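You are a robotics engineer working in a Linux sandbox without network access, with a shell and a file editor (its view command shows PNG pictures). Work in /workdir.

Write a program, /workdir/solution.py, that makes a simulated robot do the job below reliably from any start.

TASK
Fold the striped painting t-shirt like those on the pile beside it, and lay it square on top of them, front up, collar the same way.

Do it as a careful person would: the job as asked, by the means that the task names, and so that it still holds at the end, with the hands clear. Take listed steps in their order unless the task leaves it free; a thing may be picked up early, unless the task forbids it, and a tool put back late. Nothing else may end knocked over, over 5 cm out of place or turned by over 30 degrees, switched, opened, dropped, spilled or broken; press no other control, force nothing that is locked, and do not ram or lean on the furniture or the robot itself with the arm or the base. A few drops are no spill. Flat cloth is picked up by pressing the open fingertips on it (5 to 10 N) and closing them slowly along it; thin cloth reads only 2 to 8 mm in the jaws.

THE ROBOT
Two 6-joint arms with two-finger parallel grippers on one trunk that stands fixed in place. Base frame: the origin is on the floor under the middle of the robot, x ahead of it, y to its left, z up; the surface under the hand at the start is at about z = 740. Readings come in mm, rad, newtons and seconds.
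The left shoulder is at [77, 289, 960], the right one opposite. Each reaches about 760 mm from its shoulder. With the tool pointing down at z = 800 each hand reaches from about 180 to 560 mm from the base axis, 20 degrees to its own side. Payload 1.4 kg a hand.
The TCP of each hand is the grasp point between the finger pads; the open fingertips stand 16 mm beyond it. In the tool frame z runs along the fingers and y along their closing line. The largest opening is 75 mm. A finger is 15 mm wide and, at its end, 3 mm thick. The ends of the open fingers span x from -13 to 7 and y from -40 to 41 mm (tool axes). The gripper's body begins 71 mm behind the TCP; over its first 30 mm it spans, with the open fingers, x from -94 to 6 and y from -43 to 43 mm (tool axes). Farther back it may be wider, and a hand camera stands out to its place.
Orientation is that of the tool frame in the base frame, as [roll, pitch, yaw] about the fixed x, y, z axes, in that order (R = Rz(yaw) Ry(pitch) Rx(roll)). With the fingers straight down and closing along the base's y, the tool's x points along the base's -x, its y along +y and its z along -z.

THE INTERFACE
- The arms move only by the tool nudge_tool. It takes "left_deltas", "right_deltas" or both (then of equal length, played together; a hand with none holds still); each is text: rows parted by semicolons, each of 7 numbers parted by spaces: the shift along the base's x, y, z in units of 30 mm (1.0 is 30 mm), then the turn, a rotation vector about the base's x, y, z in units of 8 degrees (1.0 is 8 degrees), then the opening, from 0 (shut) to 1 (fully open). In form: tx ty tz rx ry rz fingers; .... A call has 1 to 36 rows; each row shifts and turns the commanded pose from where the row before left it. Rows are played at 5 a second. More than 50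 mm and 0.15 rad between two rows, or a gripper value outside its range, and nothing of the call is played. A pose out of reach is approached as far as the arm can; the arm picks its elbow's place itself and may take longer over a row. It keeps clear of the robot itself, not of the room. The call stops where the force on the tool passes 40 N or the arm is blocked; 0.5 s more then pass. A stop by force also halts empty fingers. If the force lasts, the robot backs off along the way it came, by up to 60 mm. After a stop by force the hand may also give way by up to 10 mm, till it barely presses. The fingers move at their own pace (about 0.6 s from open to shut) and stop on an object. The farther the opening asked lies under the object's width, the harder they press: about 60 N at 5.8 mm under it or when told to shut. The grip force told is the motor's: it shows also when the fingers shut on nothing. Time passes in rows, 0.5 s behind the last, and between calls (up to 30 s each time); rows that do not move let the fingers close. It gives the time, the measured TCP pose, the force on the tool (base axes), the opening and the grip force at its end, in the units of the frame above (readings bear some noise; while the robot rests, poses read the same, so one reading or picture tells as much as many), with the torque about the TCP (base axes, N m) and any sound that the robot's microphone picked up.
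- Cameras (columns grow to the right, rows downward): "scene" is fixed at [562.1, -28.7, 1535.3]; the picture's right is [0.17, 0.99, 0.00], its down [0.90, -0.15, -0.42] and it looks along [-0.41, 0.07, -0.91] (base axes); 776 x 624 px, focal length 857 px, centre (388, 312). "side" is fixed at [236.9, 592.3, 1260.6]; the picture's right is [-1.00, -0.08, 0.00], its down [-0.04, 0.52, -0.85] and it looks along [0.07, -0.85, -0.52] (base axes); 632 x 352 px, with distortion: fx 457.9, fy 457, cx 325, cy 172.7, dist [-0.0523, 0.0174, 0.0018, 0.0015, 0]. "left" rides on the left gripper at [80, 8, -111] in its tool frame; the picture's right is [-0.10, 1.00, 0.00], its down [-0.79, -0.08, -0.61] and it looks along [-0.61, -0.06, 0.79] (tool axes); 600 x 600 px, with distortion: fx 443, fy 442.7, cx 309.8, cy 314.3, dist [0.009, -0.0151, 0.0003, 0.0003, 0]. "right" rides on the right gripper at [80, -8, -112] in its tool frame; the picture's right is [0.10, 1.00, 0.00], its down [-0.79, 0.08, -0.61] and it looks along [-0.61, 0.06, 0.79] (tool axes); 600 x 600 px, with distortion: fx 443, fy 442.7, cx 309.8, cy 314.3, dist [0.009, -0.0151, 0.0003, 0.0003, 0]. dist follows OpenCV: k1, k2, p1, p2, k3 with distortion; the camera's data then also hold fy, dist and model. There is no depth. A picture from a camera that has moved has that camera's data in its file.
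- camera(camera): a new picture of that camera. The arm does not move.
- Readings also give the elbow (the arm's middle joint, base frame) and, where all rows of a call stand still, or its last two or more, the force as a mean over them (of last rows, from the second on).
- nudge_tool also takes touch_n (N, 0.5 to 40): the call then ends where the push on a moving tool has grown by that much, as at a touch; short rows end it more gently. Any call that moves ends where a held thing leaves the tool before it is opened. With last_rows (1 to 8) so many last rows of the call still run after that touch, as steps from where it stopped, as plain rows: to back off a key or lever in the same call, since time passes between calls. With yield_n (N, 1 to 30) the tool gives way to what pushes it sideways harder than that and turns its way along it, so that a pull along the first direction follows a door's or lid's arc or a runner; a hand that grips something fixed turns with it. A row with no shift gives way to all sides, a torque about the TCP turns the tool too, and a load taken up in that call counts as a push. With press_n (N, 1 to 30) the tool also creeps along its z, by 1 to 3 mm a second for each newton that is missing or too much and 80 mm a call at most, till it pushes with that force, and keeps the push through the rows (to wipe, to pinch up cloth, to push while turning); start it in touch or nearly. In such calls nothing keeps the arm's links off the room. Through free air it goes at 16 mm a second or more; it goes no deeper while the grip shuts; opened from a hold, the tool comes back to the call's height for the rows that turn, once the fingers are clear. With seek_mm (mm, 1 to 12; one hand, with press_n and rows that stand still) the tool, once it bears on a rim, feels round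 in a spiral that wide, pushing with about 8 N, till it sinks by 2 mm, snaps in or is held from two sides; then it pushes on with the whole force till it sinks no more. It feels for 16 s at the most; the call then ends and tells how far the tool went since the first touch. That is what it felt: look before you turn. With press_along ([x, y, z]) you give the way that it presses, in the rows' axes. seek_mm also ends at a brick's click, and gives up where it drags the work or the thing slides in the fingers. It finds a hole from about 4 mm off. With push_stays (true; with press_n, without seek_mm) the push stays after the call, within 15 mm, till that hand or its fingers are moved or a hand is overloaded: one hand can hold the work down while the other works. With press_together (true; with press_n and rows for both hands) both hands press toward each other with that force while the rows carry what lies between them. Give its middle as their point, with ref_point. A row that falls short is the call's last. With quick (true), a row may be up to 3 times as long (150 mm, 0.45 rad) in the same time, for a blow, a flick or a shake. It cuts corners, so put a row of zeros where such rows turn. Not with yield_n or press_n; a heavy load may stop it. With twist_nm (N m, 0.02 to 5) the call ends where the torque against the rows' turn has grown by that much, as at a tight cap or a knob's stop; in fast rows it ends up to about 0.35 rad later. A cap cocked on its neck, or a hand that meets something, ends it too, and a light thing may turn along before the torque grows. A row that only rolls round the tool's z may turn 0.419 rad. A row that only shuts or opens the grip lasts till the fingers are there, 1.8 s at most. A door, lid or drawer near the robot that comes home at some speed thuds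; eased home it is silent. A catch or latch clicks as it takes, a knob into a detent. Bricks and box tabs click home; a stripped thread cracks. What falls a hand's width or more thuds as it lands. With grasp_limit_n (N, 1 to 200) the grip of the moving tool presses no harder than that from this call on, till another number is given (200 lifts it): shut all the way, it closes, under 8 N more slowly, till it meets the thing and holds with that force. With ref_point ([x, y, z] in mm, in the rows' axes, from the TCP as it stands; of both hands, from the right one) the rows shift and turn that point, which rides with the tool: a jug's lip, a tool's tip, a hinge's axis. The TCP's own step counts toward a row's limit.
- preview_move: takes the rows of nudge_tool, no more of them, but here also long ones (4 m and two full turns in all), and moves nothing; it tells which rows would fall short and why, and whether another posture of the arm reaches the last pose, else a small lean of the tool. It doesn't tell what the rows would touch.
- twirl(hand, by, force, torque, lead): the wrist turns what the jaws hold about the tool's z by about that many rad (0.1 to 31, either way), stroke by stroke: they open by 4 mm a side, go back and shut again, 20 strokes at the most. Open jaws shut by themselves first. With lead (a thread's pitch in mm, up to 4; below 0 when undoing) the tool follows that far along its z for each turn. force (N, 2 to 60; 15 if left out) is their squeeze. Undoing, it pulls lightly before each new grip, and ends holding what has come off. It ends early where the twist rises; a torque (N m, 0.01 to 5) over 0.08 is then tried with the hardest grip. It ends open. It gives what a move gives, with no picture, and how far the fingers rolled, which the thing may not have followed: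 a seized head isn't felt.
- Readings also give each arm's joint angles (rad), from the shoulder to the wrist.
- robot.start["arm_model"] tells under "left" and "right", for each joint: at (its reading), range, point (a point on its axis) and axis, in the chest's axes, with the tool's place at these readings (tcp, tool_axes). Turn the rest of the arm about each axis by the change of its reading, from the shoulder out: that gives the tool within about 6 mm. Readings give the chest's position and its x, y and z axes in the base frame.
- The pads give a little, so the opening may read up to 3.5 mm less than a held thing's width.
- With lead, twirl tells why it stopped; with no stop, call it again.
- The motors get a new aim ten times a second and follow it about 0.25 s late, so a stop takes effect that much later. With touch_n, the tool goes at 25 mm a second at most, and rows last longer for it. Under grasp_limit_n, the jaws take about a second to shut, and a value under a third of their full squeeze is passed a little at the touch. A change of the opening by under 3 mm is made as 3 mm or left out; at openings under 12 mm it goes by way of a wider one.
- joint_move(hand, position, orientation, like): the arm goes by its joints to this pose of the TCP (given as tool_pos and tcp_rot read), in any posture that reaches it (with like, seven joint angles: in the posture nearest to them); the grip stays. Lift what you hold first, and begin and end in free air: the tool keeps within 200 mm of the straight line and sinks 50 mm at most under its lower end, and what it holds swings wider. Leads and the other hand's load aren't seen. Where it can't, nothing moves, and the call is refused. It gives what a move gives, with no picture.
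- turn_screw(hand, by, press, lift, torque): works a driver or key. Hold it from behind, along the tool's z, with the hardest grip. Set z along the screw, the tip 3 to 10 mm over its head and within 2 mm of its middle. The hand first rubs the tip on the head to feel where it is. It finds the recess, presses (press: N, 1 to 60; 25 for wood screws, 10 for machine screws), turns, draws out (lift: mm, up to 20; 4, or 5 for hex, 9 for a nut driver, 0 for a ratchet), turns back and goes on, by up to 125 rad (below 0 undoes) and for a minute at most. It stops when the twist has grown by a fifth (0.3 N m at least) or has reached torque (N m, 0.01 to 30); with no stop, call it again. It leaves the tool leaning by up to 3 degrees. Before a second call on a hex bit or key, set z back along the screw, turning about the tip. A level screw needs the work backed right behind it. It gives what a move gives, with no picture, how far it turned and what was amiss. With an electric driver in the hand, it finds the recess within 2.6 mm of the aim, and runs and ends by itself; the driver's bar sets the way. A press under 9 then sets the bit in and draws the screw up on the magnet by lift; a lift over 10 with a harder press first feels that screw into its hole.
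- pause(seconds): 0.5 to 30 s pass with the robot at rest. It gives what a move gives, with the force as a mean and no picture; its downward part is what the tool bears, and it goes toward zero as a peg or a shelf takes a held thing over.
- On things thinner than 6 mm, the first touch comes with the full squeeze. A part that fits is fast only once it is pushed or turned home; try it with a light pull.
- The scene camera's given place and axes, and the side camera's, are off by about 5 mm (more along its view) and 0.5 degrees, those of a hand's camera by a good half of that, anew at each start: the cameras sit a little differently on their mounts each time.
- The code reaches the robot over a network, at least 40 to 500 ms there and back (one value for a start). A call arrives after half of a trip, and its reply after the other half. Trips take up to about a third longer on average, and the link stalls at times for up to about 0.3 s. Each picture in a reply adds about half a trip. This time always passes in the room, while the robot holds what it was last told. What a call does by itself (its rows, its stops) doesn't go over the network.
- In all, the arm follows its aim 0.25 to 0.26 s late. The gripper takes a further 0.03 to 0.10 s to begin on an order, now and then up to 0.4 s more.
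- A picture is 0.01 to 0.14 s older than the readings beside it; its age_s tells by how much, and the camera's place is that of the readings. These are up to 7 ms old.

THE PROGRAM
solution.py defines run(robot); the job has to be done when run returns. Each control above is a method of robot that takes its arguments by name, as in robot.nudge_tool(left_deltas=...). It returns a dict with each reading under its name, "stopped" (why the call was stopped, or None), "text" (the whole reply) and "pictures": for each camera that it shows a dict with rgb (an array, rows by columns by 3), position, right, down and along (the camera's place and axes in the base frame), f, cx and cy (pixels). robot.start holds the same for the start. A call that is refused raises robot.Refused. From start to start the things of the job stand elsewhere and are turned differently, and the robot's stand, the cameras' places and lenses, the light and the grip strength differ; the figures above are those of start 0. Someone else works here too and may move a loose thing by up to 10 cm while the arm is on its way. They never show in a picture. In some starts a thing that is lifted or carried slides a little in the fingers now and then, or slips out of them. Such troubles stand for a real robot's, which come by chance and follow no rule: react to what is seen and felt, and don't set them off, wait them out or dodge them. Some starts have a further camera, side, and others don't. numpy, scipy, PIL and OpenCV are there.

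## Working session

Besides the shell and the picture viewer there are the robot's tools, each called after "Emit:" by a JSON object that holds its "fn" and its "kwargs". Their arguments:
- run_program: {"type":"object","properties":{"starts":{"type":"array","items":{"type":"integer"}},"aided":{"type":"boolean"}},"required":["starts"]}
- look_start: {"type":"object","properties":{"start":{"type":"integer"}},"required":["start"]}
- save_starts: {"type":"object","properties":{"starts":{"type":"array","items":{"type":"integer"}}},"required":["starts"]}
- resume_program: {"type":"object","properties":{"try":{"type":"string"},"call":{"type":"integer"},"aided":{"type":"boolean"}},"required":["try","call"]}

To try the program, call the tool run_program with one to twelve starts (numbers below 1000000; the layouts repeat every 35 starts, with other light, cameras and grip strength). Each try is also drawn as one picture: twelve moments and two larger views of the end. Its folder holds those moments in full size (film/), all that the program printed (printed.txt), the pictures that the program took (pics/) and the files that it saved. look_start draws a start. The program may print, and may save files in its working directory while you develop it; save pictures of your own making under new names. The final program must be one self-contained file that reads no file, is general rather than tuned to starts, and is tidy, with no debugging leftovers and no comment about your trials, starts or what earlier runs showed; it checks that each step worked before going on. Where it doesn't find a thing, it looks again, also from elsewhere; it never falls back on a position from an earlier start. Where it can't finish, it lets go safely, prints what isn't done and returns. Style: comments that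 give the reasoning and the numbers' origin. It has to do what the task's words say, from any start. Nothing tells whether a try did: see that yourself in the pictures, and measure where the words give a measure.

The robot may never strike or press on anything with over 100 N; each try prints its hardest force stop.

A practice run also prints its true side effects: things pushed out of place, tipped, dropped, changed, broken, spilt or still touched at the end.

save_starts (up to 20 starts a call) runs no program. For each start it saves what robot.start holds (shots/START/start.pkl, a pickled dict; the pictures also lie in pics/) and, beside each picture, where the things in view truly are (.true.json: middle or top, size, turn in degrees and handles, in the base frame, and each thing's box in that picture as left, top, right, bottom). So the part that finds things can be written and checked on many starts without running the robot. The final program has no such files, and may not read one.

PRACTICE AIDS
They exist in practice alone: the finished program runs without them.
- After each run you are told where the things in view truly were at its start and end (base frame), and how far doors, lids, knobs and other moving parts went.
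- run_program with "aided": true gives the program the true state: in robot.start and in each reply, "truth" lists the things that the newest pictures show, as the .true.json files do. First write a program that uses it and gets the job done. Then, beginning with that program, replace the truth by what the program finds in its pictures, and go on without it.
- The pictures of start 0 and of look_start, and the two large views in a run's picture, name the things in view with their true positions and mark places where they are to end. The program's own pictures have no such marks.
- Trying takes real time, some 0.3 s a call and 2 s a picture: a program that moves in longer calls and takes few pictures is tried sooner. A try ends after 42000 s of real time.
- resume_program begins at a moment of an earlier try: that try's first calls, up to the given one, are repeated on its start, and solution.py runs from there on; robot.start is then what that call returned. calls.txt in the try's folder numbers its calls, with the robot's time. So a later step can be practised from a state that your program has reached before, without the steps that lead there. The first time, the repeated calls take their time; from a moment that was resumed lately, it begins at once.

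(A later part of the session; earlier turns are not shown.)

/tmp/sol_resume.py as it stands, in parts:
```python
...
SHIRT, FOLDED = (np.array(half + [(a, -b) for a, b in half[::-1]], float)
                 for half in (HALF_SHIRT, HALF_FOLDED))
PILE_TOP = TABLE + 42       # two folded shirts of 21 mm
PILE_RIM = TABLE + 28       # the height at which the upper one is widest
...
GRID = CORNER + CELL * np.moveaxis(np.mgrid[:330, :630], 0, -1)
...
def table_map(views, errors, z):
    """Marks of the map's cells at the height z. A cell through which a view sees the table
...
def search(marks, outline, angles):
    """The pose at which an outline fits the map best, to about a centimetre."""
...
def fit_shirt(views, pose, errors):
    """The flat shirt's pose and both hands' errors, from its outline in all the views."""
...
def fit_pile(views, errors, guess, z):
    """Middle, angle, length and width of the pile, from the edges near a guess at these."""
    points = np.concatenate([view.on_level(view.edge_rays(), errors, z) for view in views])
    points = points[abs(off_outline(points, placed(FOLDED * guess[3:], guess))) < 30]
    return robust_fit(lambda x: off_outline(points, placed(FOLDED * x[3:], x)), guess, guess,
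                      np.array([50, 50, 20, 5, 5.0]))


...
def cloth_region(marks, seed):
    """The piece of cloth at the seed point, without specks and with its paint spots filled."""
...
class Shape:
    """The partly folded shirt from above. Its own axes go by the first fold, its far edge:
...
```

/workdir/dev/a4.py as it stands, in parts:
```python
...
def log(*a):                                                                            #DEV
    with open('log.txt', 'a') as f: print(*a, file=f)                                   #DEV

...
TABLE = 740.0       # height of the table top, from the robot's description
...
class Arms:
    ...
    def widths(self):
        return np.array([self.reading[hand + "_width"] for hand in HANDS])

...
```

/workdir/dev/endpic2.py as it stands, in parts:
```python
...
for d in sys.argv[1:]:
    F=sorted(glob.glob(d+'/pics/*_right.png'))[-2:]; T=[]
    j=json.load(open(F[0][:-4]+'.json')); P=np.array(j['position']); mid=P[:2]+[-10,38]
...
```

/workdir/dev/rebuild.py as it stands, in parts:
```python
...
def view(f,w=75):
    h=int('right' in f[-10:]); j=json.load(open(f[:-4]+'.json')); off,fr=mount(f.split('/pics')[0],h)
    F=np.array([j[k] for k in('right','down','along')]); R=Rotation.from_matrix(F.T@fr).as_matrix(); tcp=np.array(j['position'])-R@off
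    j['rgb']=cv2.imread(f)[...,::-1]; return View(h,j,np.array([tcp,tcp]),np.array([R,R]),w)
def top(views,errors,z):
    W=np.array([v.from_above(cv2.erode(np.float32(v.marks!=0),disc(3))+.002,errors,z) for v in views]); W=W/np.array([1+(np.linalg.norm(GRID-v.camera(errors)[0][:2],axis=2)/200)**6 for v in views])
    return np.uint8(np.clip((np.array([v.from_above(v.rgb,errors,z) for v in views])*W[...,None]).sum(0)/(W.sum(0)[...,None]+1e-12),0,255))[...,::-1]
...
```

View /tmp/a.png

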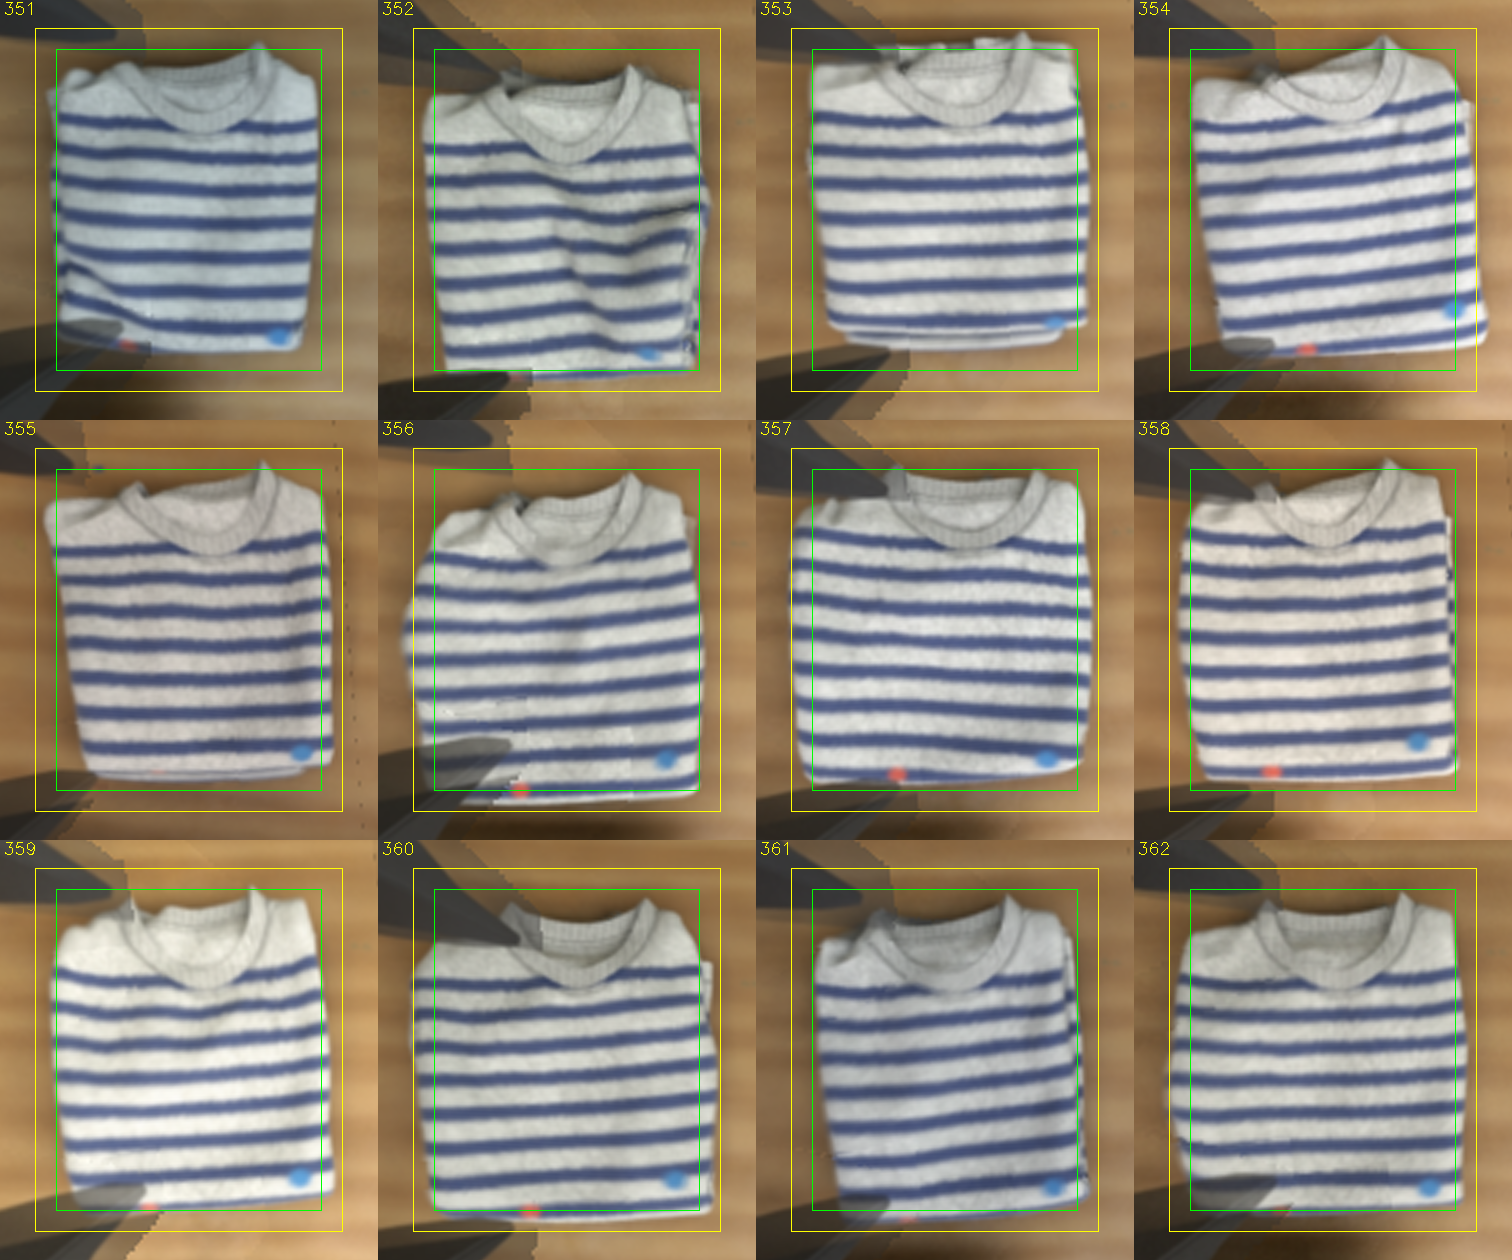

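View /workdir/runs/037_start355/film.png

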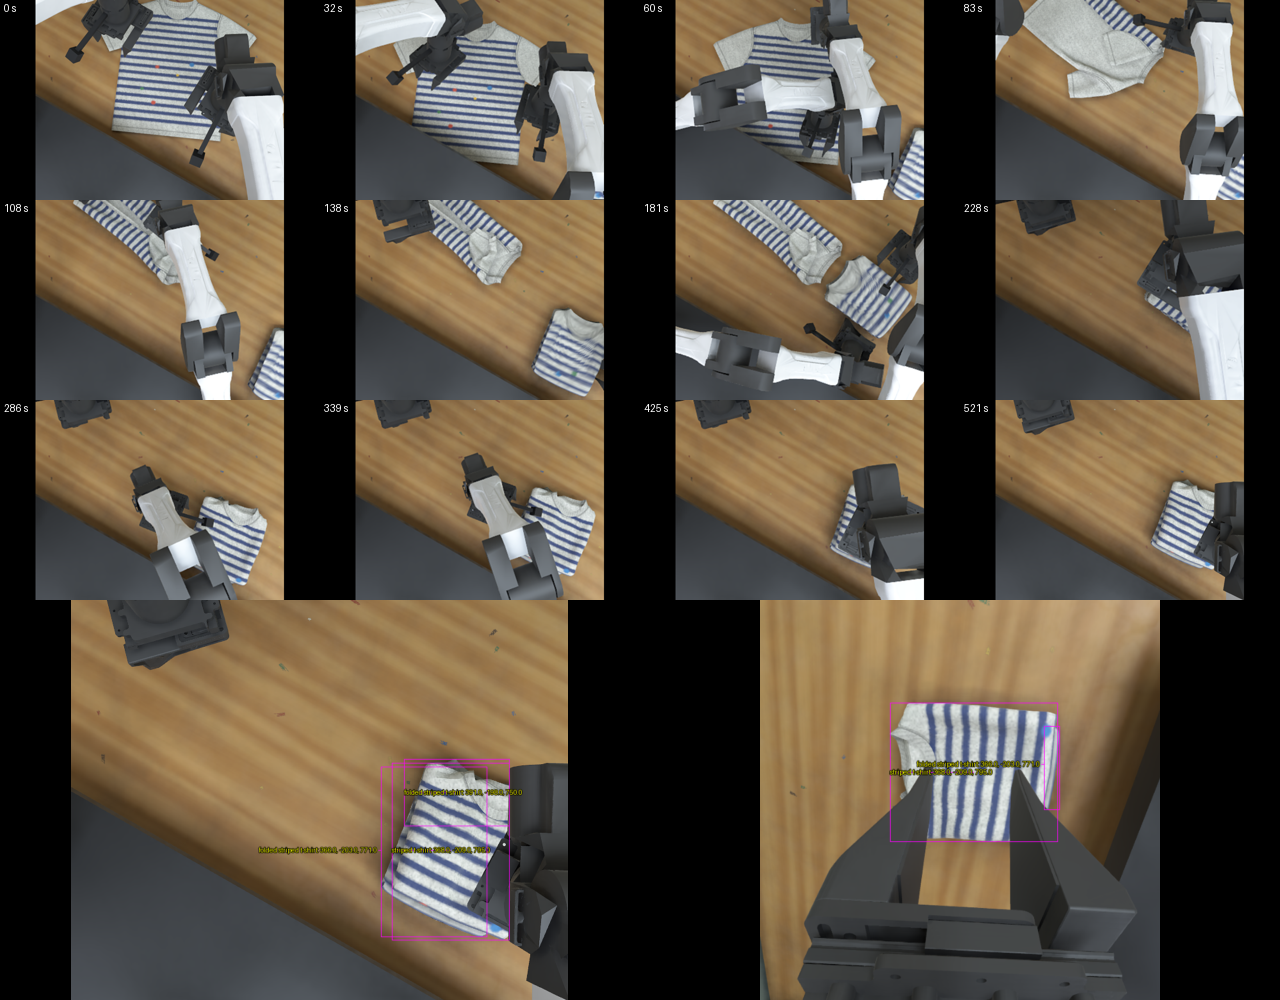

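```bash
cd /workdir && cat > dev/piletrack.py <<'E'
import sys
exec(open('/workdir/dev/rebuild.py').read().split('A=[];B=[]')[0])
for d in sys.argv[1:]:
    F=sorted(f for f in glob.glob(d+'/pics/*.png') if not f.split('/')[-1].startswith('000'))
    groups=[(f,F[i+1]) for i,f in enumerate(F) if f.endswith('left.png')]
    tips=[view(g[0]).tcp[2] for g in groups]; hov=[i for i,t in enumerate(tips) if t<830]
    cal=[view(f) for g in groups[hov[0]-3:hov[0]] for f in g]; E=np.zeros((2,12))
    pose=search(table_map(cal[:2],E,TABLE+2),SHIRT,range(-180,180,6)); pose,E=fit_shirt(cal,*fit_shirt(cal,pose,E)); pose,E=fit_shirt(cal+[view(f,46) for f in groups[hov[0]]],pose,E)
    print(d,'errors R',np.degrees(E[1,:6]),E[1,6:])
    T={int(l.split()[0]):float(l.split()[1]) for l in open(d+'/calls.txt')}
    paired={f for g in groups for f in g}; S=[f for f in F if f not in paired]; num=lambda f:int(f.split('/')[-1][:3])
    runs=[]
    for f in S:
        if runs and num(f)-num(runs[-1][-1])<=2: runs[-1].append(f)
        else: runs.append([f])
    last=num(groups[-1][0])
    for r in runs:
        if len(r)<2: continue
        z,size=(PILE_TOP,np.array([236.,208])) if num(r[0])>last else (PILE_RIM,np.array([228.,188]))
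        vs=[view(f) for f in r]; m=table_map(vs,E,z)
        if num(r[0])<last: m[GRID[...,1]>-60]=-1
        p=search(m,FOLDED*size,range(-20,110,4)); p=fit_pile(vs,E,np.r_[p,size],z); print('  call',num(r[0]),'t',T[num(r[0])],len(r),'pile',p)
E
python3 dev/piletrack.py runs/037_start355 runs/037_start357 2>&1; python3 - <<'E'
for s in (355,357):
    L=[l.split() for l in open('/workdir/runs/037_start%d/calls.txt'%s)]; t=[float(l[1]) for l in L]
    print(s,' '.join('%s:%s%.1f'%(l[0],l[3][0],b-a) for l,a,b in zip(L,[0]+t,t) if int(l[0])>70), [l for l in L if len(l)>4])
E
```

```text
runs/037_start355 errors R [-0.4  0.1  0.6  1.1 -0.2  2.8] [ 0.1  5.   0.1 -2.9 -4.   0.7]
  call 15 t 23.8 2 pile [ 324.9 -418.7    0.3  227.9  186.1]
  call 35 t 61.4 2 pile [ 322.6 -419.9    1.6  226.1  185.8]
  call 80 t 154.3 2 pile [ 322.5 -419.7    1.5  226.   185.7]
  call 97 t 183.5 2 pile [ 323.4 -208.7    3.1  225.4  186.5]
  call 125 t 233.7 2 pile [ 437.2 -161.5   79.5  224.7  183.4]
  call 148 t 269.0 3 pile [ 448.5 -158.4   83.2  235.   204.6]
  call 155 t 287.6 2 pile [ 448.  -157.5   82.7  233.3  205.1]
  call 181 t 335.4 2 pile [ 317.7 -202.2    7.4  231.9  205.3]
  call 197 t 361.8 2 pile [ 361.2 -418.7    9.2  231.1  200.1]
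  call 212 t 401.7 2 pile [ 351.3 -211.4    6.6  231.1  205.1]
  call 230 t 436.4 2 pile [ 393.8 -406.8   13.5  232.6  203.8]
  call 245 t 464.6 2 pile [ 376.6 -216.8    6.7  232.8  205.2]
  call 262 t 499.2 2 pile [ 359.8 -205.7    8.6  234.5  203.4]
Traceback (most recent call last):
  File "/workdir/dev/piletrack.py", line 22, in <module>
    p=search(m,FOLDED*size,range(-20,110,4)); p=fit_pile(vs,E,np.r_[p,size],z); print('  call',num(r[0]),'t',T[num(r[0])],len(r),'pile',p)
                                                                                                             ~^^^^^^^^^^^
KeyError: 277
355 71:n1.5 72:n1.7 73:n1.6 74:n2.2 75:n1.2 76:n5.8 77:c0.4 78:n1.6 79:c0.5 80:p1.2 81:n7.3 82:p0.5 83:n1.4 84:p0.5 85:n1.3 86:p0.6 87:n1.5 88:p0.6 89:n3.0 90:p0.5 91:n3.0 92:p0.5 93:n2.8 94:p0.6 95:n1.5 96:p0.7 97:n2.9 98:p0.6 99:n2.7 100:n5.3 101:c0.5 102:n1.8 103:c0.4 104:p1.1 105:n4.6 106:c0.4 107:c0.7 108:p0.9 109:n4.2 110:p0.6 111:n3.5 112:c0.5 113:n3.1 114:p0.6 115:n4.2 116:p0.5 117:n2.1 118:p0.6 119:n2.5 120:n3.3 121:c0.5 122:n2.1 123:c0.5 124:n1.8 125:c0.6 126:n1.5 127:n1.6 128:c0.4 129:n1.9 130:c0.5 131:p1.1 132:n6.1 133:p0.5 134:n1.5 135:p0.5 136:n1.6 137:p0.5 138:n1.6 139:p0.6 140:n2.9 141:p0.6 142:n3.0 143:p0.6 144:n2.5 145:p0.6 146:n1.6 147:p0.6 148:n3.0 149:n4.6 150:n5.7 151:c0.5 152:n1.8 153:c0.4 154:n3.9 155:n1.7 156:n1.4 157:n1.6 158:n1.6 159:n1.6 160:n1.6 161:n1.7 162:n2.0 163:n1.2 164:n2.0 165:c0.5 166:n1.6 167:c0.5 168:n7.1 169:n1.6 170:n1.4 171:n1.6 172:n1.6 173:n1.6 174:n1.6 175:n1.9 176:n2.0 177:n1.2 178:n6.3 179:c0.5 180:n1.7 181:c0.4 182:n4.0 183:n1.4 184:n1.3 185:n1.6 186:n1.6 187:n1.7 188:n1.8 189:n1.9 190:n1.4 191:n1.8 192:n2.0 193:n1.2 194:n2.1 195:c0.4 196:n1.7 197:c0.5 198:n7.6 199:n1.4 200:n1.4 201:n1.9 202:n1.6 203:n1.7 204:n1.6 205:n1.7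 206:n2.0 207:n1.2 208:n6.9 209:c0.5 210:n1.7 211:c0.5 212:n8.2 213:n1.4 214:n1.5 215:n1.7 216:p0.6 217:n2.2 218:p0.5 219:n1.5 220:p0.6 221:n3.0 222:n4.5 223:n5.8 224:c0.4 225:n2.0 226:c0.5 227:n3.9 228:n1.6 229:n1.4 230:n1.6 231:n1.6 232:n1.6 233:n1.7 234:n1.7 235:n2.1 236:n1.3 237:n2.0 238:c0.5 239:n1.6 240:c0.4 241:n7.5 242:n1.4 243:n1.4 244:n1.8 245:n1.6 246:n1.6 247:n1.9 248:n1.6 249:n2.1 250:n1.1 251:n6.7 252:c0.5 253:n1.7 254:c0.6 255:n7.4 256:n1.4 257:n1.6 258:n1.6 259:p0.5 260:n2.2 261:p0.5 262:n1.6 263:p0.6 264:n2.9 265:n4.5 266:n5.8 267:c0.4 268:n2.0 269:c0.4 270:n1.9 271:n1.8 272:n1.3 []
357 71:c0.4 72:c0.6 73:n1.9 74:c0.5 75:c0.5 76:n2.9 77:n2.4 78:c0.4 79:n1.5 80:c0.4 81:n7.3 82:n1.4 83:n1.3 84:n1.5 85:n1.7 86:n1.5 87:n1.8 88:n2.0 89:n1.1 90:n6.3 91:c0.3 92:n1.6 93:c0.4 94:p1.1 95:n6.9 96:p0.4 97:n1.4 98:n1.6 99:n1.5 100:p0.5 101:n2.9 102:p0.5 103:n2.1 104:p0.5 105:n2.1 106:p0.5 107:n1.5 108:p0.5 109:n2.8 110:p0.5 111:n3.1 112:n4.9 113:c0.4 114:n1.5 115:c0.4 116:p1.0 117:p0.7 118:n6.6 119:p0.5 120:p0.4 121:n1.7 122:p0.4 123:n1.7 124:p0.5 125:n1.5 126:p0.6 127:n1.2 128:p0.5 129:n1.5 130:p0.5 131:n2.9 132:p0.5 133:n2.9 134:n4.9 135:c0.5 136:n1.7 137:c0.3 138:p1.0 139:n4.4 140:c0.5 141:c0.6 142:p0.9 143:n4.1 144:p0.5 145:n3.6 146:c0.4 147:n3.0 148:p0.6 149:n4.3 150:p0.5 151:n2.1 152:p0.5 153:n2.5 154:n3.2 155:c0.4 156:n2.2 157:c0.4 158:n1.5 159:c0.4 160:n1.5 161:n1.5 162:c0.4 163:n1.6 164:c0.3 165:p1.1 166:p0.5 167:n5.9 168:p0.5 169:n1.7 170:p0.4 171:n1.3 172:p0.5 173:n1.6 174:p0.5 175:n2.9 176:p0.5 177:n2.5 178:p0.5 179:n2.6 180:p0.4 181:n1.5 182:p0.6 183:n2.9 184:n4.4 185:n5.7 186:c0.3 187:n1.6 188:c0.4 189:n3.8 190:n1.3 191:n1.4 192:n1.5 193:n1.6 194:n1.5 195:n1.4 196:n1.7 197:n2.0 198:n1.1 199:n2.2 200:c0.4 201:n1.5 202:c0.5 203:n1.5 204:n1.8 205:c0.4 206:n2.0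 207:c0.4 208:n4.4 209:n1.6 210:n1.3 211:n1.6 212:n1.5 213:n1.9 214:n1.2 215:n1.9 216:c0.5 217:n1.6 218:c0.3 []
```

View /workdir/runs/037_start357/film.png

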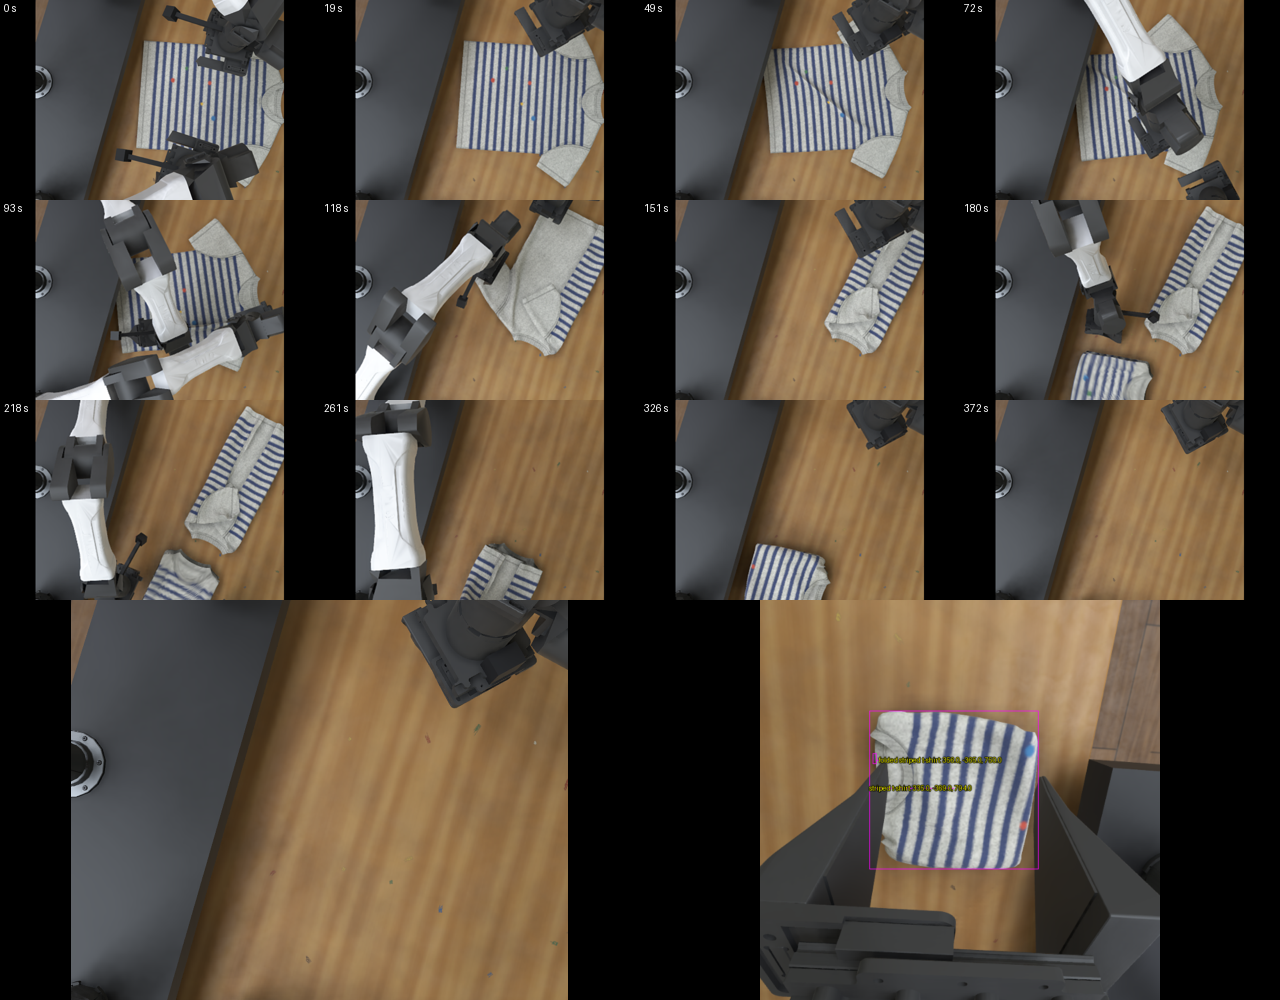

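```bash
cd /workdir && sed -n 1,340p solution.py
```

```text
"""Fold a t-shirt like those on the pile beside it, and lay it square on top of them.

1. The hand cameras find the flat shirt and the pile. The shirt's outline, seen in several
   postures, also tells how far each hand truly is from its readings.
2. Both hands lift the shirt by one fold line and lay it down face down, that side folded in.
3. They fold the other side in, which leaves a strip as wide as the pile.
4. Cloth stays square only between two hands, and the left one does not reach the pile. So
   the pile is slid in line with the strip.
5. The strip is drawn on to the pile by its shoulders and folded in half there. A finished
   packet would crumple where it is pinched, and leave its lowest layers behind.
6. A collar that has curled is stroked flat, and the pile is slid back to where it stood.
"""
import contextlib
import re

import cv2
import numpy as np
from scipy.linalg import block_diag
from scipy.spatial.transform import Rotation

# Units: mm, degrees and newtons. Whatever comes in pairs is in the order left, right.
HANDS = ("left", "right")
LEFT, RIGHT, BOTH = 0, 1, slice(None)
TABLE = 740.0       # height of the table top, from the robot's description
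TIP = 16.0          # the fingertips stand this far beyond the TCP
OPEN = 75.0         # largest opening of the jaws, as described
CALL_ROWS = 36      # most rows of one call
UP = np.array([0.0, 0.0, 1.0])


class Trouble(Exception):
    """A step did not work out; the message says what is wrong."""


def heading(angle):
    """Level unit vector at this angle from the base's x axis."""
    return np.array([np.cos(np.radians(angle)), np.sin(np.radians(angle))])


def angle_of(vector):
    """The reverse of heading."""
    return np.degrees(np.arctan2(vector[..., 1], vector[..., 0]))


def at(xy, z):
    """Level points lifted to the height z."""
    xy = np.asarray(xy, float)[..., :2]
    return np.concatenate([xy, np.broadcast_to(z, xy.shape[:-1])[..., None]], -1)


def dot(a, b):
    return (a * b).sum(-1, keepdims=True)


def unit(vector):
    return vector / np.sqrt(dot(vector, vector))


def spin(vector):
    """Rotation matrices for an array of rotation vectors (rad)."""
    matrices = Rotation.from_rotvec(np.reshape(vector, (-1, 3))).as_matrix()
    return matrices.reshape(np.shape(vector) + (3,))


# --------------------------------------------------------------------------------------
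# A model of the arms, to choose hand orientations that reach and that keep clear
# --------------------------------------------------------------------------------------

# The state of a hand is a row of ten numbers: the fingertips' place, three angles, the gap
# of the jaws and the force that it exerts. With yaw, pitch and roll at 0 the fingers point
# down and close along y. Pitch swings them forward, roll then swings them to the left.
XYZ, ANGLES, GAP, PUSH = slice(0, 3), slice(3, 6), 6, slice(7, 10)
FINGERS_DOWN = np.diag([-1.0, 1.0, -1.0])

BASES = np.array([[60.0, 300.0, 960.0], [60.0, -300.0, 960.0]])   # on the first joints' axes
UPPER_ARM, FOREARM = 264.0, 252.2
STIFFNESS = np.array([75, 70, 70, 20, 20, 10.0])  # N m/rad, measured by pressing on the table

# Balls (x, y, z, radius; tool axes) round the fingers, the gripper's body and its camera,
# from the robot's description. The radii up the arm are judged from pictures.
TOOL_BALLS = np.array([
    [-3, 0, 8, 22], [-15, 0, -25, 30], [-10, 28, -50, 22], [-10, -28, -50, 22],
    [-12, 22, -85, 24], [-12, -22, -85, 24], [-76, 22, -85, 24], [-76, -22, -85, 24],
    [-44, 0, -125, 34], [35, 0, -125, 10], [86, 0, -118, 24]], float)
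RADII = np.r_[TOOL_BALLS[:, 3], 38, 36, 44, 38, 36, 40, 56, 47, 42]
FINGER_BALLS, HAND_BALLS = 4, 14         # so many of them make the fingers, and the whole hand
STAND_FRONT, STAND_TOP = 155.0, 850.0    # edge of the platform that carries the arms


def tool_axes(angles):
    """Rotation matrices of the tool for an array of (yaw, pitch, roll)."""
    yaw, pitch, roll = np.reshape(angles, (-1, 3)).T
    turned = Rotation.from_euler("yxz", np.c_[-pitch, roll, yaw], degrees=True).as_matrix()
    return (turned @ FINGERS_DOWN).reshape(np.shape(angles) + (3,))


def posture(tcp, axes):
    """Inverse kinematics of both arms: a point on each joint's axis, those axes, and how
    far the joints stay inside their ranges (rad). Lengths and ranges are those of
    robot.start["arm_model"]."""
    x, z = axes[..., 0], axes[..., 2]
    wrist = tcp - 166 * z - 44 * x
    out = unit((wrist - BASES) * [1, 1, 0])
    across = np.cross(UP, out)
    link = unit(z - dot(z, across) * across)
    wrist_axis = np.cross(link, across)
    shoulder, fore = BASES + 20 * out, wrist - 74 * link

    def tilt(vector):
        return np.arctan2(dot(vector, out), vector[..., 2:])

    span = np.sqrt(dot(fore - shoulder, fore - shoulder))
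    cosine = (UPPER_ARM ** 2 + span ** 2 - FOREARM ** 2) / (2 * UPPER_ARM * span)
    q2 = tilt(fore - shoulder) - np.arccos(np.clip(cosine, -1, 1))
    elbow = shoulder + UPPER_ARM * (np.sin(q2) * out + np.cos(q2) * UP)
    q3 = (tilt(fore - elbow) - q2 + 1.243) % (2 * np.pi) - 1
    q4 = (tilt(link) - q2 - q3 + np.pi) % (2 * np.pi) - np.pi
    q5 = np.arcsin(dot(z, across))
    q6 = np.arctan2(dot(np.cross(wrist_axis, x), z), -dot(wrist_axis, x))
    slack = np.concatenate([2.0 - q2, q2 + 1.5, 2.85 - q3, 1.54 - abs(q4), 1.5 - abs(q5),
                            2.06 - abs(q6), (505 - span) / 100], -1)
    points = np.stack([BASES + 0 * out, shoulder, elbow, fore, wrist, wrist], -2)
    return points, np.stack([UP + 0 * out, across, across, across, wrist_axis, z], -2), slack


def levers_of(tcp, axes):
    """The joints' axes, and how far the TCP moves (mm/rad) as each of them turns."""
    points, joint_axes, _ = posture(tcp, axes)
    return joint_axes, np.cross(joint_axes, tcp[..., None, :] - points)


# Each joint stands a little off its reading. The TCP is still read well in front of its own
# shoulder, and the worse the more the posture differs from this one.
HOME_LEVERS = levers_of(np.array([[430.0, 280, 850], [430.0, -280, 850]]),
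                        np.array([FINGERS_DOWN] * 2))[1]


class Arms:
    """Plays paths of both hands, given as true fingertip places."""

    def __init__(self, robot):
        self.robot = robot
        self.reading = robot.start
        # What the readings miss, for each hand: six joint offsets (rad), a shift in base
        # axes, and a shift of the camera on its mount. They are found from pictures.
        self.errors = np.zeros((2, 12))
        self.holding = False
        self.resume(self.widths())

    def measured(self):
        """TCPs and tool axes as the motors tell them."""
        tcp = np.array([self.reading[hand + "_tool_pos"] for hand in HANDS], float)
        angles = [self.reading[hand + "_tcp_rot"] for hand in HANDS]
        return tcp, Rotation.from_euler("xyz", angles).as_matrix()

    def widths(self):
        return np.array([self.reading[hand + "_width"] for hand in HANDS])

    def misreading(self, joint_axes, levers):
        """True less read turn and TCP. Pictures tell little of a plain shift in height."""
        offsets = self.errors[:, :6, None]
        shift = (offsets * (levers - HOME_LEVERS)).sum(-2) + at(self.errors[:, 6:9], 0)
        return (offsets * joint_axes).sum(-2), shift

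    def pose(self):
        """True fingertip places and tool axes."""
        tcp, axes = self.measured()
        turn, shift = self.misreading(*levers_of(tcp, axes))
        axes = spin(turn) @ axes
        return tcp + shift + TIP * axes[..., 2], axes

    def resume(self, gaps):
        """Go on from where the hands are, as the robot does at the start and after a stop."""
        self.sent = self.measured()
        tips, axes = self.pose()
        pitch, roll, yaw = Rotation.from_matrix(axes @ FINGERS_DOWN).as_euler("yxz", degrees=True).T
        self.state = np.c_[tips, yaw, -pitch, roll, np.clip(gaps, 0, OPEN), 0 * tips]

    def command(self, states):
        """The poses to ask for. The joints are springs, so a push is made by
        asking for the pose that they will give way from under just that force."""
        axes = tool_axes(states[..., ANGLES])
        tcp = states[..., XYZ] - TIP * axes[..., 2]
        joint_axes, levers = levers_of(tcp, axes)
        turn, shift = self.misreading(joint_axes, levers)
        tip_levers = levers + np.cross(joint_axes, TIP * axes[..., None, :, 2])
        give = dot(tip_levers / 1000, states[..., None, PUSH]) / STIFFNESS[:, None]
        return (tcp - shift + (give * levers).sum(-2),
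                spin((give * joint_axes).sum(-2) - turn) @ axes)

    def clearances(self, states):
        """Room left at the joint limits (0.01 rad), and to the platform, the table and the
        other arm (mm)."""
        tcp, axes = self.command(states)
        points, joint_axes, slack = posture(tcp, axes)
        shoulder, elbow, fore, wrist = (points[..., k, :] for k in (1, 2, 3, 4))
        bulge = np.cross(unit(fore - elbow), joint_axes[..., 1, :])   # the forearm is bowed
        links = [wrist, wrist + 66 * joint_axes[..., 4, :], fore]
        links += [fore + k * ((elbow - fore) / 4 + 15 * bulge) for k in (1, 2, 3)]
        links += [elbow + k * (shoulder - elbow) / 4 for k in (0, 1, 2)]
        tool = tcp[..., None, :] + TOOL_BALLS[:, :3] @ np.swapaxes(axes, -1, -2)
        balls = np.concatenate([tool, np.stack(links, -2)], -2)
        apart = balls[..., LEFT, :, None, :] - balls[..., RIGHT, None, :, :]
        between = (np.sqrt((apart ** 2).sum(-1)) - RADII[:, None] - RADII).min(-1)
        hand, body = balls[..., :HAND_BALLS, :], TOOL_BALLS[FINGER_BALLS:]
        ahead, above = hand[..., 0] - STAND_FRONT, hand[..., 2] - STAND_TOP
        stand = np.where((ahead > 0) & (above > 0), np.hypot(ahead, above),
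                         np.maximum(ahead, above)) - RADII[:HAND_BALLS]
        upward = tool_axes(states[..., ANGLES])[..., 2, :]
        table = states[..., 2:3] - TABLE + upward @ (body[:, :3] - TIP * UP).T - body[:, 3]
        flat = states.shape[:-2] + (-1,)
        return 100 * slack.reshape(flat), stand.reshape(flat), table.reshape(flat), between

    def ease(self, path, tied=True, spare=0):
        """Turn the hands along a path as little and as smoothly as reach and clearance
        allow (Gauss-Newton). A tied path goes on from the present state; one that is not
        is turned all alike."""
        count = len(path)
        # Open or pressing fingers near the table keep their yaw, and above all their roll.
        low = (path[..., 2] < TABLE + 20) & (path[..., GAP] > 0) | (path[..., PUSH] @ UP < 0)
        weights = np.where(low[..., None], [10.0, 1.0, 400.0], 1.0)
        steps = (np.eye(count) - np.eye(count, k=-1))[0 if tied else 1:]
        stay = np.diag(weights.ravel()) + np.kron(steps.T @ steps, np.eye(6)) * (6 if tied else 1e4)
        probes = np.r_[np.zeros((1, 6)), np.eye(6) / 2].reshape(7, 1, 2, 3)

        def shortfalls(changes, parting):
            trial = np.repeat(path[None], len(changes), 0)
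            trial[..., ANGLES] += changes
            # The margins cover the centimetre by which the soft arms miss their aim.
            margins = (8, 12 + spare, 14, 16 + spare)
            rooms = zip(self.clearances(trial), margins, (14, 7, 7, parting))
            return np.concatenate([weight * np.maximum(margin - room, 0)
                                   for room, margin, weight in rooms], -1)

        change = np.zeros(count * 6)
        # Reach comes first: the arms are parted only once both have a sensible posture.
        for parting in (0, 0, 0, 0.5, 1, 2) + (4,) * 14:
            lack = shortfalls(change.reshape(count, 2, 3) + probes, parting)
            slope = (2 * (lack[1:] - lack[0])).transpose(1, 0, 2)
            normal = stay + block_diag(*(slope @ slope.transpose(0, 2, 1)))
            step = np.linalg.solve(normal, stay @ change + (slope @ lack[0, ..., None]).ravel())
            trials = change - np.outer([1, 0.5, 0.2, 0.05], np.clip(step, -15, 15))
            costs = (shortfalls(trials.reshape(-1, count, 2, 3), parting) ** 2).sum((1, 2))
            change = trials[np.argmin(costs + (trials @ stay * trials).sum(1))]
        eased = path.copy()
        eased[..., ANGLES] += change.reshape(count, 2, 3)
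        return eased

    def plan(self, goals):
        """States, one for each row, from the present one through the goals. A row turns by
        8 degrees at most."""
        path = [self.state]
        for goal, step, rows in goals:
            way = np.nan_to_num(goal - path[-1])
            rows = max(rows, np.linalg.norm(way[:, XYZ], axis=1).max() / step,
                       np.linalg.norm(way[:, ANGLES], axis=1).max() / 8)
            rows = int(np.ceil(rows))
            path += list(path[-1] + way * np.linspace(1 / rows, 1, rows)[:, None, None])
        return np.array(path[1:])

    def rows_for(self, path, split=True):
        """A path as rows of nudge_tool (row, hand, 7 numbers), and each row's place in it."""
        rows, places = [], []
        tcp, axes = self.sent
        for place, (goal_tcp, goal_axes) in enumerate(zip(*self.command(path))):
            shift = goal_tcp - tcp
            turn = Rotation.from_matrix(goal_axes @ np.swapaxes(axes, 1, 2)).as_rotvec()
            # A row may be 50 mm and 0.15 rad long; its units are 30 mm and 8 degrees.
            parts = 1 + split * int(max(np.linalg.norm(shift, axis=1).max() / 49.5,
                                        np.linalg.norm(turn, axis=1).max() / 0.148))
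            rows += [np.c_[shift / 30 / parts, np.degrees(turn) / 8 / parts,
                           np.clip(path[place, :, GAP] / OPEN, 0, 1)]] * parts
            places += [place] * parts
            tcp, axes = goal_tcp, goal_axes
        return np.array(rows), places

    def objection(self, path):
        """Whether a path would fall short. Where room is tight, the robot's preview decides."""
        _, stand, _, between = self.clearances(path)
        if min(stand.min(), between.min()) > 40:
            return False
        # The preview takes long rows, but no more of them than a move does.
        sparse, _ = self.rows_for(path[::-1 - len(path) // CALL_ROWS][::-1], split=False)
        text = self.robot.preview_move(**as_text(sparse))["text"]
        return "fall short" in text

    def move(self, *goals):
        """Go through the goals. Each time the robot finds the way too tight, beforehand or
        on the way, the rest is eased again with more room to spare."""
        path, spare = self.plan(goals), 0
        for _ in range(7):
            eased = self.ease(path, spare=spare)
            if spare < 20 and self.objection(eased):
                spare += 11
                continue
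            cut = self.play(eased)
            if cut is None:
                return
            path = eased[min(cut + 1, len(path) - 1):]
            if "would meet" in self.reading["text"]:
                spare += 11
                if spare > 45:
                    break
        raise Trouble("a place is out of reach")

    def play(self, path):
        """Play a path. A row that falls short, or cloth that gives way between closing
        fingers, ends a call without harm: then the place where it ended is returned."""
        rows, places = self.rows_for(path)
        for first in range(0, len(rows), CALL_ROWS):
            self.reading = self.robot.nudge_tool(**as_text(rows[first:first + CALL_ROWS]))
            stopped = self.reading["stopped"] or ""
            end = re.search(r"(?:stopped in|out of reach.*?) row (\d+)",
                            stopped + self.reading["text"])
            if stopped or end:
                cut = places[min(first + int(end[1]), len(rows)) - 1] if end else 0
                self.resume(path[cut, :, GAP])
                if stopped and "left the tool" not in stopped:
                    raise Trouble("a move was stopped: " + stopped)
                if not stopped and path[cut, :, PUSH].any():      # the push is still asked for
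                    self.sent, self.state = self.command(path[cut]), path[cut]
            else:
                cut = None
            # Jaws that have lost the cloth read 0.0.
            if self.holding and self.widths().min() < 0.4:
                self.resume(0 * self.widths())
                raise Trouble("the shirt slipped out of the fingers")
            if cut is not None:
                return cut
        self.sent, self.state = self.command(path[-1]), path[-1]
        return None


def as_text(rows):
    """Rows as the arguments of nudge_tool."""
    return {hand + "_deltas": ";".join(" ".join("%.4f" % x for x in row) for row in rows[:, k])
            for k, hand in enumerate(HANDS)}


def aim(tip=None, yaw=None, pitch=None, roll=None, gap=None, push=None, hand=BOTH,
```

```bash
cd /workdir && cat > dev/h30.py <<'E'
"""return pushes in dev logs: drift, angles, hand offsets, forces"""
import glob,re,numpy as np,sys
np.set_printoptions(suppress=True,precision=1,linewidth=220)
num=lambda s:[float(x) for x in re.findall(r'-?\d+\.?\d*',s.replace('nan','0'))]
rows=[];names=[]
for d in sorted(sum([glob.glob(p) for p in sys.argv[1:]],[])):
    try: L=open(d+'/log.txt').read().split('\n')
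    except: continue
    done=[i for i,l in enumerate(L) if 'TRUTH done' in l]
    pz=[num(L[i+1])[:6] for i,l in enumerate(L) if l.startswith('.. pinch')]
    for i,l in enumerate(L):
        if not l.startswith('.. to push'): continue
        try:
            e=[k for k in range(i,len(L)) if L[k].startswith('.. pushed')][0]
            low0=num([x for x in L[:i] if 'TRUTH pile  low' in x][-1]); up0=num([x for x in L[:i] if 'TRUTH pile t up' in x][-1])
            low1=num([x for x in L[e:] if 'TRUTH pile  low' in x][0]); up1=num([x for x in L[e:] if 'TRUTH pile t up' in x][0])
            offs=np.array([num(L[k+1])[:12] for k in range(i,e) if L[k].startswith('.. skim')]); sk=np.array([num(L[k])[-6:] for k in range(i,e) if 'SKIM' in L[k]])
        except Exception as x: continue
        if not done or i<done[0] or abs(low1[1]-low0[1])<60: continue
        rows.append([low1[1]-low0[1],low1[0]-low0[0],up1[0]-up0[0],low0[3]+91,low1[3]+91,up1[3]+89,low0[0]-up0[0],offs[-1,3],sk[-1,3]-sk[1,3],sk[2:,5].min(),sk[2:,5].max(),offs[2:,10].max(),offs[2:,11].max(),*[p[5] for p in (pz[0],pz[1],pz[-1])]]); names.append(d[5:8]+' '+d[-3:])
R=np.array(rows); cols='dy dxLow dxUp a0 a1 aUp1 lowOff offx handdx zmin zmax Fy Fz pz1 pz2 pz3'.split()
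print('       ',' '.join('%6s'%c for c in cols))
for n,r in zip(names,R): print(n,' '.join('%6.0f'%x if j<13 else '%6.1f'%x for j,x in enumerate(r)))
print('mean   ',' '.join('%6.1f'%x for x in R.mean(0))); print('sd     ',' '.join('%6.1f'%x for x in R.std(0)))
C=np.corrcoef(R.T)[1]; print({c:round(x,2) for c,x in zip(cols,C)})
E
python3 dev/h30.py 'runs/030_*' 'runs/031_*' 'runs/035_*'
```

```text
Traceback (most recent call last):
  File "/workdir/dev/h30.py", line 20, in <module>
    rows.append([low1[1]-low0[1],low1[0]-low0[0],up1[0]-up0[0],low0[3]+91,low1[3]+91,up1[3]+89,low0[0]-up0[0],offs[-1,3],sk[-1,3]-sk[1,3],sk[2:,5].min(),sk[2:,5].max(),offs[2:,10].max(),offs[2:,11].max(),*[p[5] for p in (pz[0],pz[1],pz[-1])]]); names.append(d[5:8]+' '+d[-3:])
                                                                                                              ~~~~^^^^^^
IndexError: index 3 is out of bounds for axis 1 with size 3
```

```bash
cd /workdir && cat > dev/feat.py <<'E'
"""feat.py RUNDIRS: features of a run from its pictures, cached in /workdir/dev/feat.pkl"""
import sys
exec(open('/workdir/dev/rebuild.py').read().split('A=[];B=[]')[0])
C='/workdir/dev/feat%s.pkl'%os.environ.get('K',''); out=pickle.load(open(C,'rb')) if os.path.exists(C) else {}
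for d in sys.argv[1:]:
  if d in out: continue
  try:
    F=sorted(f for f in glob.glob(d+'/pics/*.png') if not f.split('/')[-1].startswith('000') and f[-8:] in('left.png','ight.png'))
    groups=[(f,F[i+1]) for i,f in enumerate(F) if f.endswith('left.png')]
    tips=[view(g[0]).tcp[2] for g in groups]; hov=[i for i,t in enumerate(tips) if t<830]
    cal=[view(f) for g in groups[hov[0]-3:hov[0]] for f in g]; E=np.zeros((2,12))
    pose=search(table_map(cal[:2],E,TABLE+2),SHIRT,range(-180,180,6)); pose,E=fit_shirt(cal,*fit_shirt(cal,pose,E)); pose,E=fit_shirt(cal+[view(f,46) for f in groups[hov[0]]],pose,E)
    S=[]
    for k in (hov[-2],hov[-1]):
        vs=[view(f,w) for g,w in zip(groups[k-2:k],(0,75)) for f in g]; m=table_map(vs,E,TABLE+7); m[GRID[...,1]<-200]=-1
        S.append((Shape(cloth_region(m,np.array([510,170.])),-13),top(vs,E,TABLE+8)))
    paired={f for g in groups for f in g}; num=lambda f:int(f.split('/')[-1][:3]); runs=[]
    for f in F:
        if f in paired: continue
        if runs and num(f)-num(runs[-1][-1])<=2: runs[-1].append(f)
        else: runs.append([f])
    last=num(groups[-1][0]); track=[]
    for r in runs:
        if len(r)<2: continue
        z,size=(PILE_TOP,np.array([236.,208])) if num(r[0])>last else (PILE_RIM,np.array([228.,188]))
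        vs=[view(f) for f in r]; m=table_map(vs,E,z)
        if num(r[0])<last: m[GRID[...,1]>-60]=-1
        p=search(m,FOLDED*size,range(-20,110,4)); p=fit_pile(vs,E,np.r_[p,size],z)
        e=dict(n=num(r[0]),pile=p,after=num(r[0])>last,files=r)
        if e['after']:
            reg=cloth_region(table_map(vs,E,802),p[:2]); e['pts']=GRID[reg>0]
        track.append(e)
    s,t=S[0][0],S[1][0]; o=s.points@[-1,-.25]; cuff=s.points[o>o.max()-3].mean(0)
    out[d]=dict(E=E,pose=pose,track=track,cuff=cuff-[s.sides(s.ends.mean())[1],s.ends[0]],w1=s.widths(),widths=t.widths(),angle=t.angle,ends=t.ends,
                sides=np.array([t.sides(t.ends[0]+y) for y in range(30,440,20)]),calls=num([f for f in F if num(f)>last+1][0])-last-2)
    pickle.dump(out,open(C,'wb'))
  except Exception as e: print(d,repr(e))
E
(K=a python3 dev/feat.py runs/034_* runs/036_* runs/031_* > /tmp/fa.log 2>&1 &); time K=b python3 dev/feat.py runs/035_* runs/037_* runs/030_* 2>&1 | tail; sleep 20; cat /tmp/fa.log
```

```text
real	3m51.061s
user	3m42.799s
sys	0m2.360s
```

```bash
cd /workdir && sed -i "s/offs=np.array(\[num(L\[k+1\])\[:12\] for k in range(i,e) if L\[k\].startswith('.. skim')\])/offs=np.array([num(L[k])[:12] for k in range(i+2,e) if L[k].startswith('     off')])/; s/pz=\[num(L\[i+1\])\[:6\] for i,l in enumerate(L) if l.startswith('.. pinch')\]/pz=[num([x for x in L[i:i+5] if x.startswith('     off')][0])[:6] for i,l in enumerate(L) if l.startswith('.. pinch')]/" dev/h30.py && python3 dev/h30.py 'runs/030_*' 'runs/031_*' 'runs/035_*'; cat > dev/h31.py <<'E'
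import pickle,numpy as np
np.set_printoptions(suppress=True,precision=1,linewidth=220)
D={**pickle.load(open('/workdir/dev/feata.pkl','rb')),**pickle.load(open('/workdir/dev/featb.pkl','rb'))}
rows=[];names=[];P=[]
for d,f in sorted(D.items()):
    A=[e for e in f['track'] if e['after']]; B=[e for e in f['track'] if not e['after']][-1]
    def prof(e,p):
        a=np.radians(p[2]); q=(e['pts']-p[:2])@np.array([[np.cos(a),-np.sin(a)],[np.sin(a),np.cos(a)]])
        s=lambda x:q[abs(q[:,0]-x)<8,1]
        return np.ptp(q[:,1]),max(np.ptp(s(x)) for x in range(-40,60,10)),q[:,1].max(),-q[:,1].min(),np.ptp(s(-75)),np.ptp(s(65))
    c=prof(A[0],B['pile']); e=prof(A[-1],A[-1]['pile']); w=np.diff(f['sides'],axis=1)[:,0]
    rows.append([*c,e[1],w[0:2].mean(),w[3:6].mean(),w[8:11].mean(),w[-4:-1].mean(),f['cuff'][0],f['cuff'][1],f['w1'][-1],f['calls']]); names.append(d[5:8]+' '+d[-3:])
    for a,b in zip(A,A[1:]):
        if abs(a['pile'][1]-b['pile'][1])>60 and abs(a['pile'][2])<30: P.append((names[-1],a['pile'][:3],b['pile'][:3]-a['pile'][:3],f['track'][0]['pile'][:3],np.degrees(f['E'][1,:6])))
R=np.array(rows); cols='bbox bulge left right wFold wSh endB sSh sChest sMid sHem cuffX cuffY hem1 calls'.split()
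print('       ',' '.join('%6s'%c for c in cols))
for i in np.argsort(R[:,1]+R[:,6]): print(names[i],' '.join('%6.0f'%x for x in R[i]))
print('mean   ',' '.join('%6.1f'%x for x in R.mean(0))); print('sd     ',' '.join('%6.1f'%x for x in R.std(0)))
C=np.corrcoef(R.T)
for k in(0,1,6): print(cols[k],{c:float(round(x,2)) for c,x in zip(cols,C[k])})
pickle.dump((names,R,cols,P),open('/tmp/h31.pkl','wb'))
E
python3 dev/h31.py
```

```text
Traceback (most recent call last):
  File "/workdir/dev/h30.py", line 10, in <module>
    pz=[num([x for x in L[i:i+5] if x.startswith('     off')][0])[:6] for i,l in enumerate(L) if l.startswith('.. pinch')]
            ~~~~~~~~~~~~~~~~~~~~~~~~~~~~~~~~~~~~~~~~~~~~~~~~~^^^
IndexError: list index out of range
Traceback (most recent call last):
  File "/workdir/dev/h31.py", line 11, in <module>
    c=prof(A[0],B['pile']); e=prof(A[-1],A[-1]['pile']); w=np.diff(f['sides'],axis=1)[:,0]
  File "/workdir/dev/h31.py", line 10, in prof
    return np.ptp(q[:,1]),max(np.ptp(s(x)) for x in range(-40,60,10)),q[:,1].max(),-q[:,1].min(),np.ptp(s(-75)),np.ptp(s(65))
                          ~~~^^^^^^^^^^^^^^^^^^^^^^^^^^^^^^^^^^^^^^^^
  File "/workdir/dev/h31.py", line 10, in <genexpr>
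    return np.ptp(q[:,1]),max(np.ptp(s(x)) for x in range(-40,60,10)),q[:,1].max(),-q[:,1].min(),np.ptp(s(-75)),np.ptp(s(65))
                              ~~~~~~^^^^^^
ValueError: zero-size array to reduction operation maximum which has no identity
```

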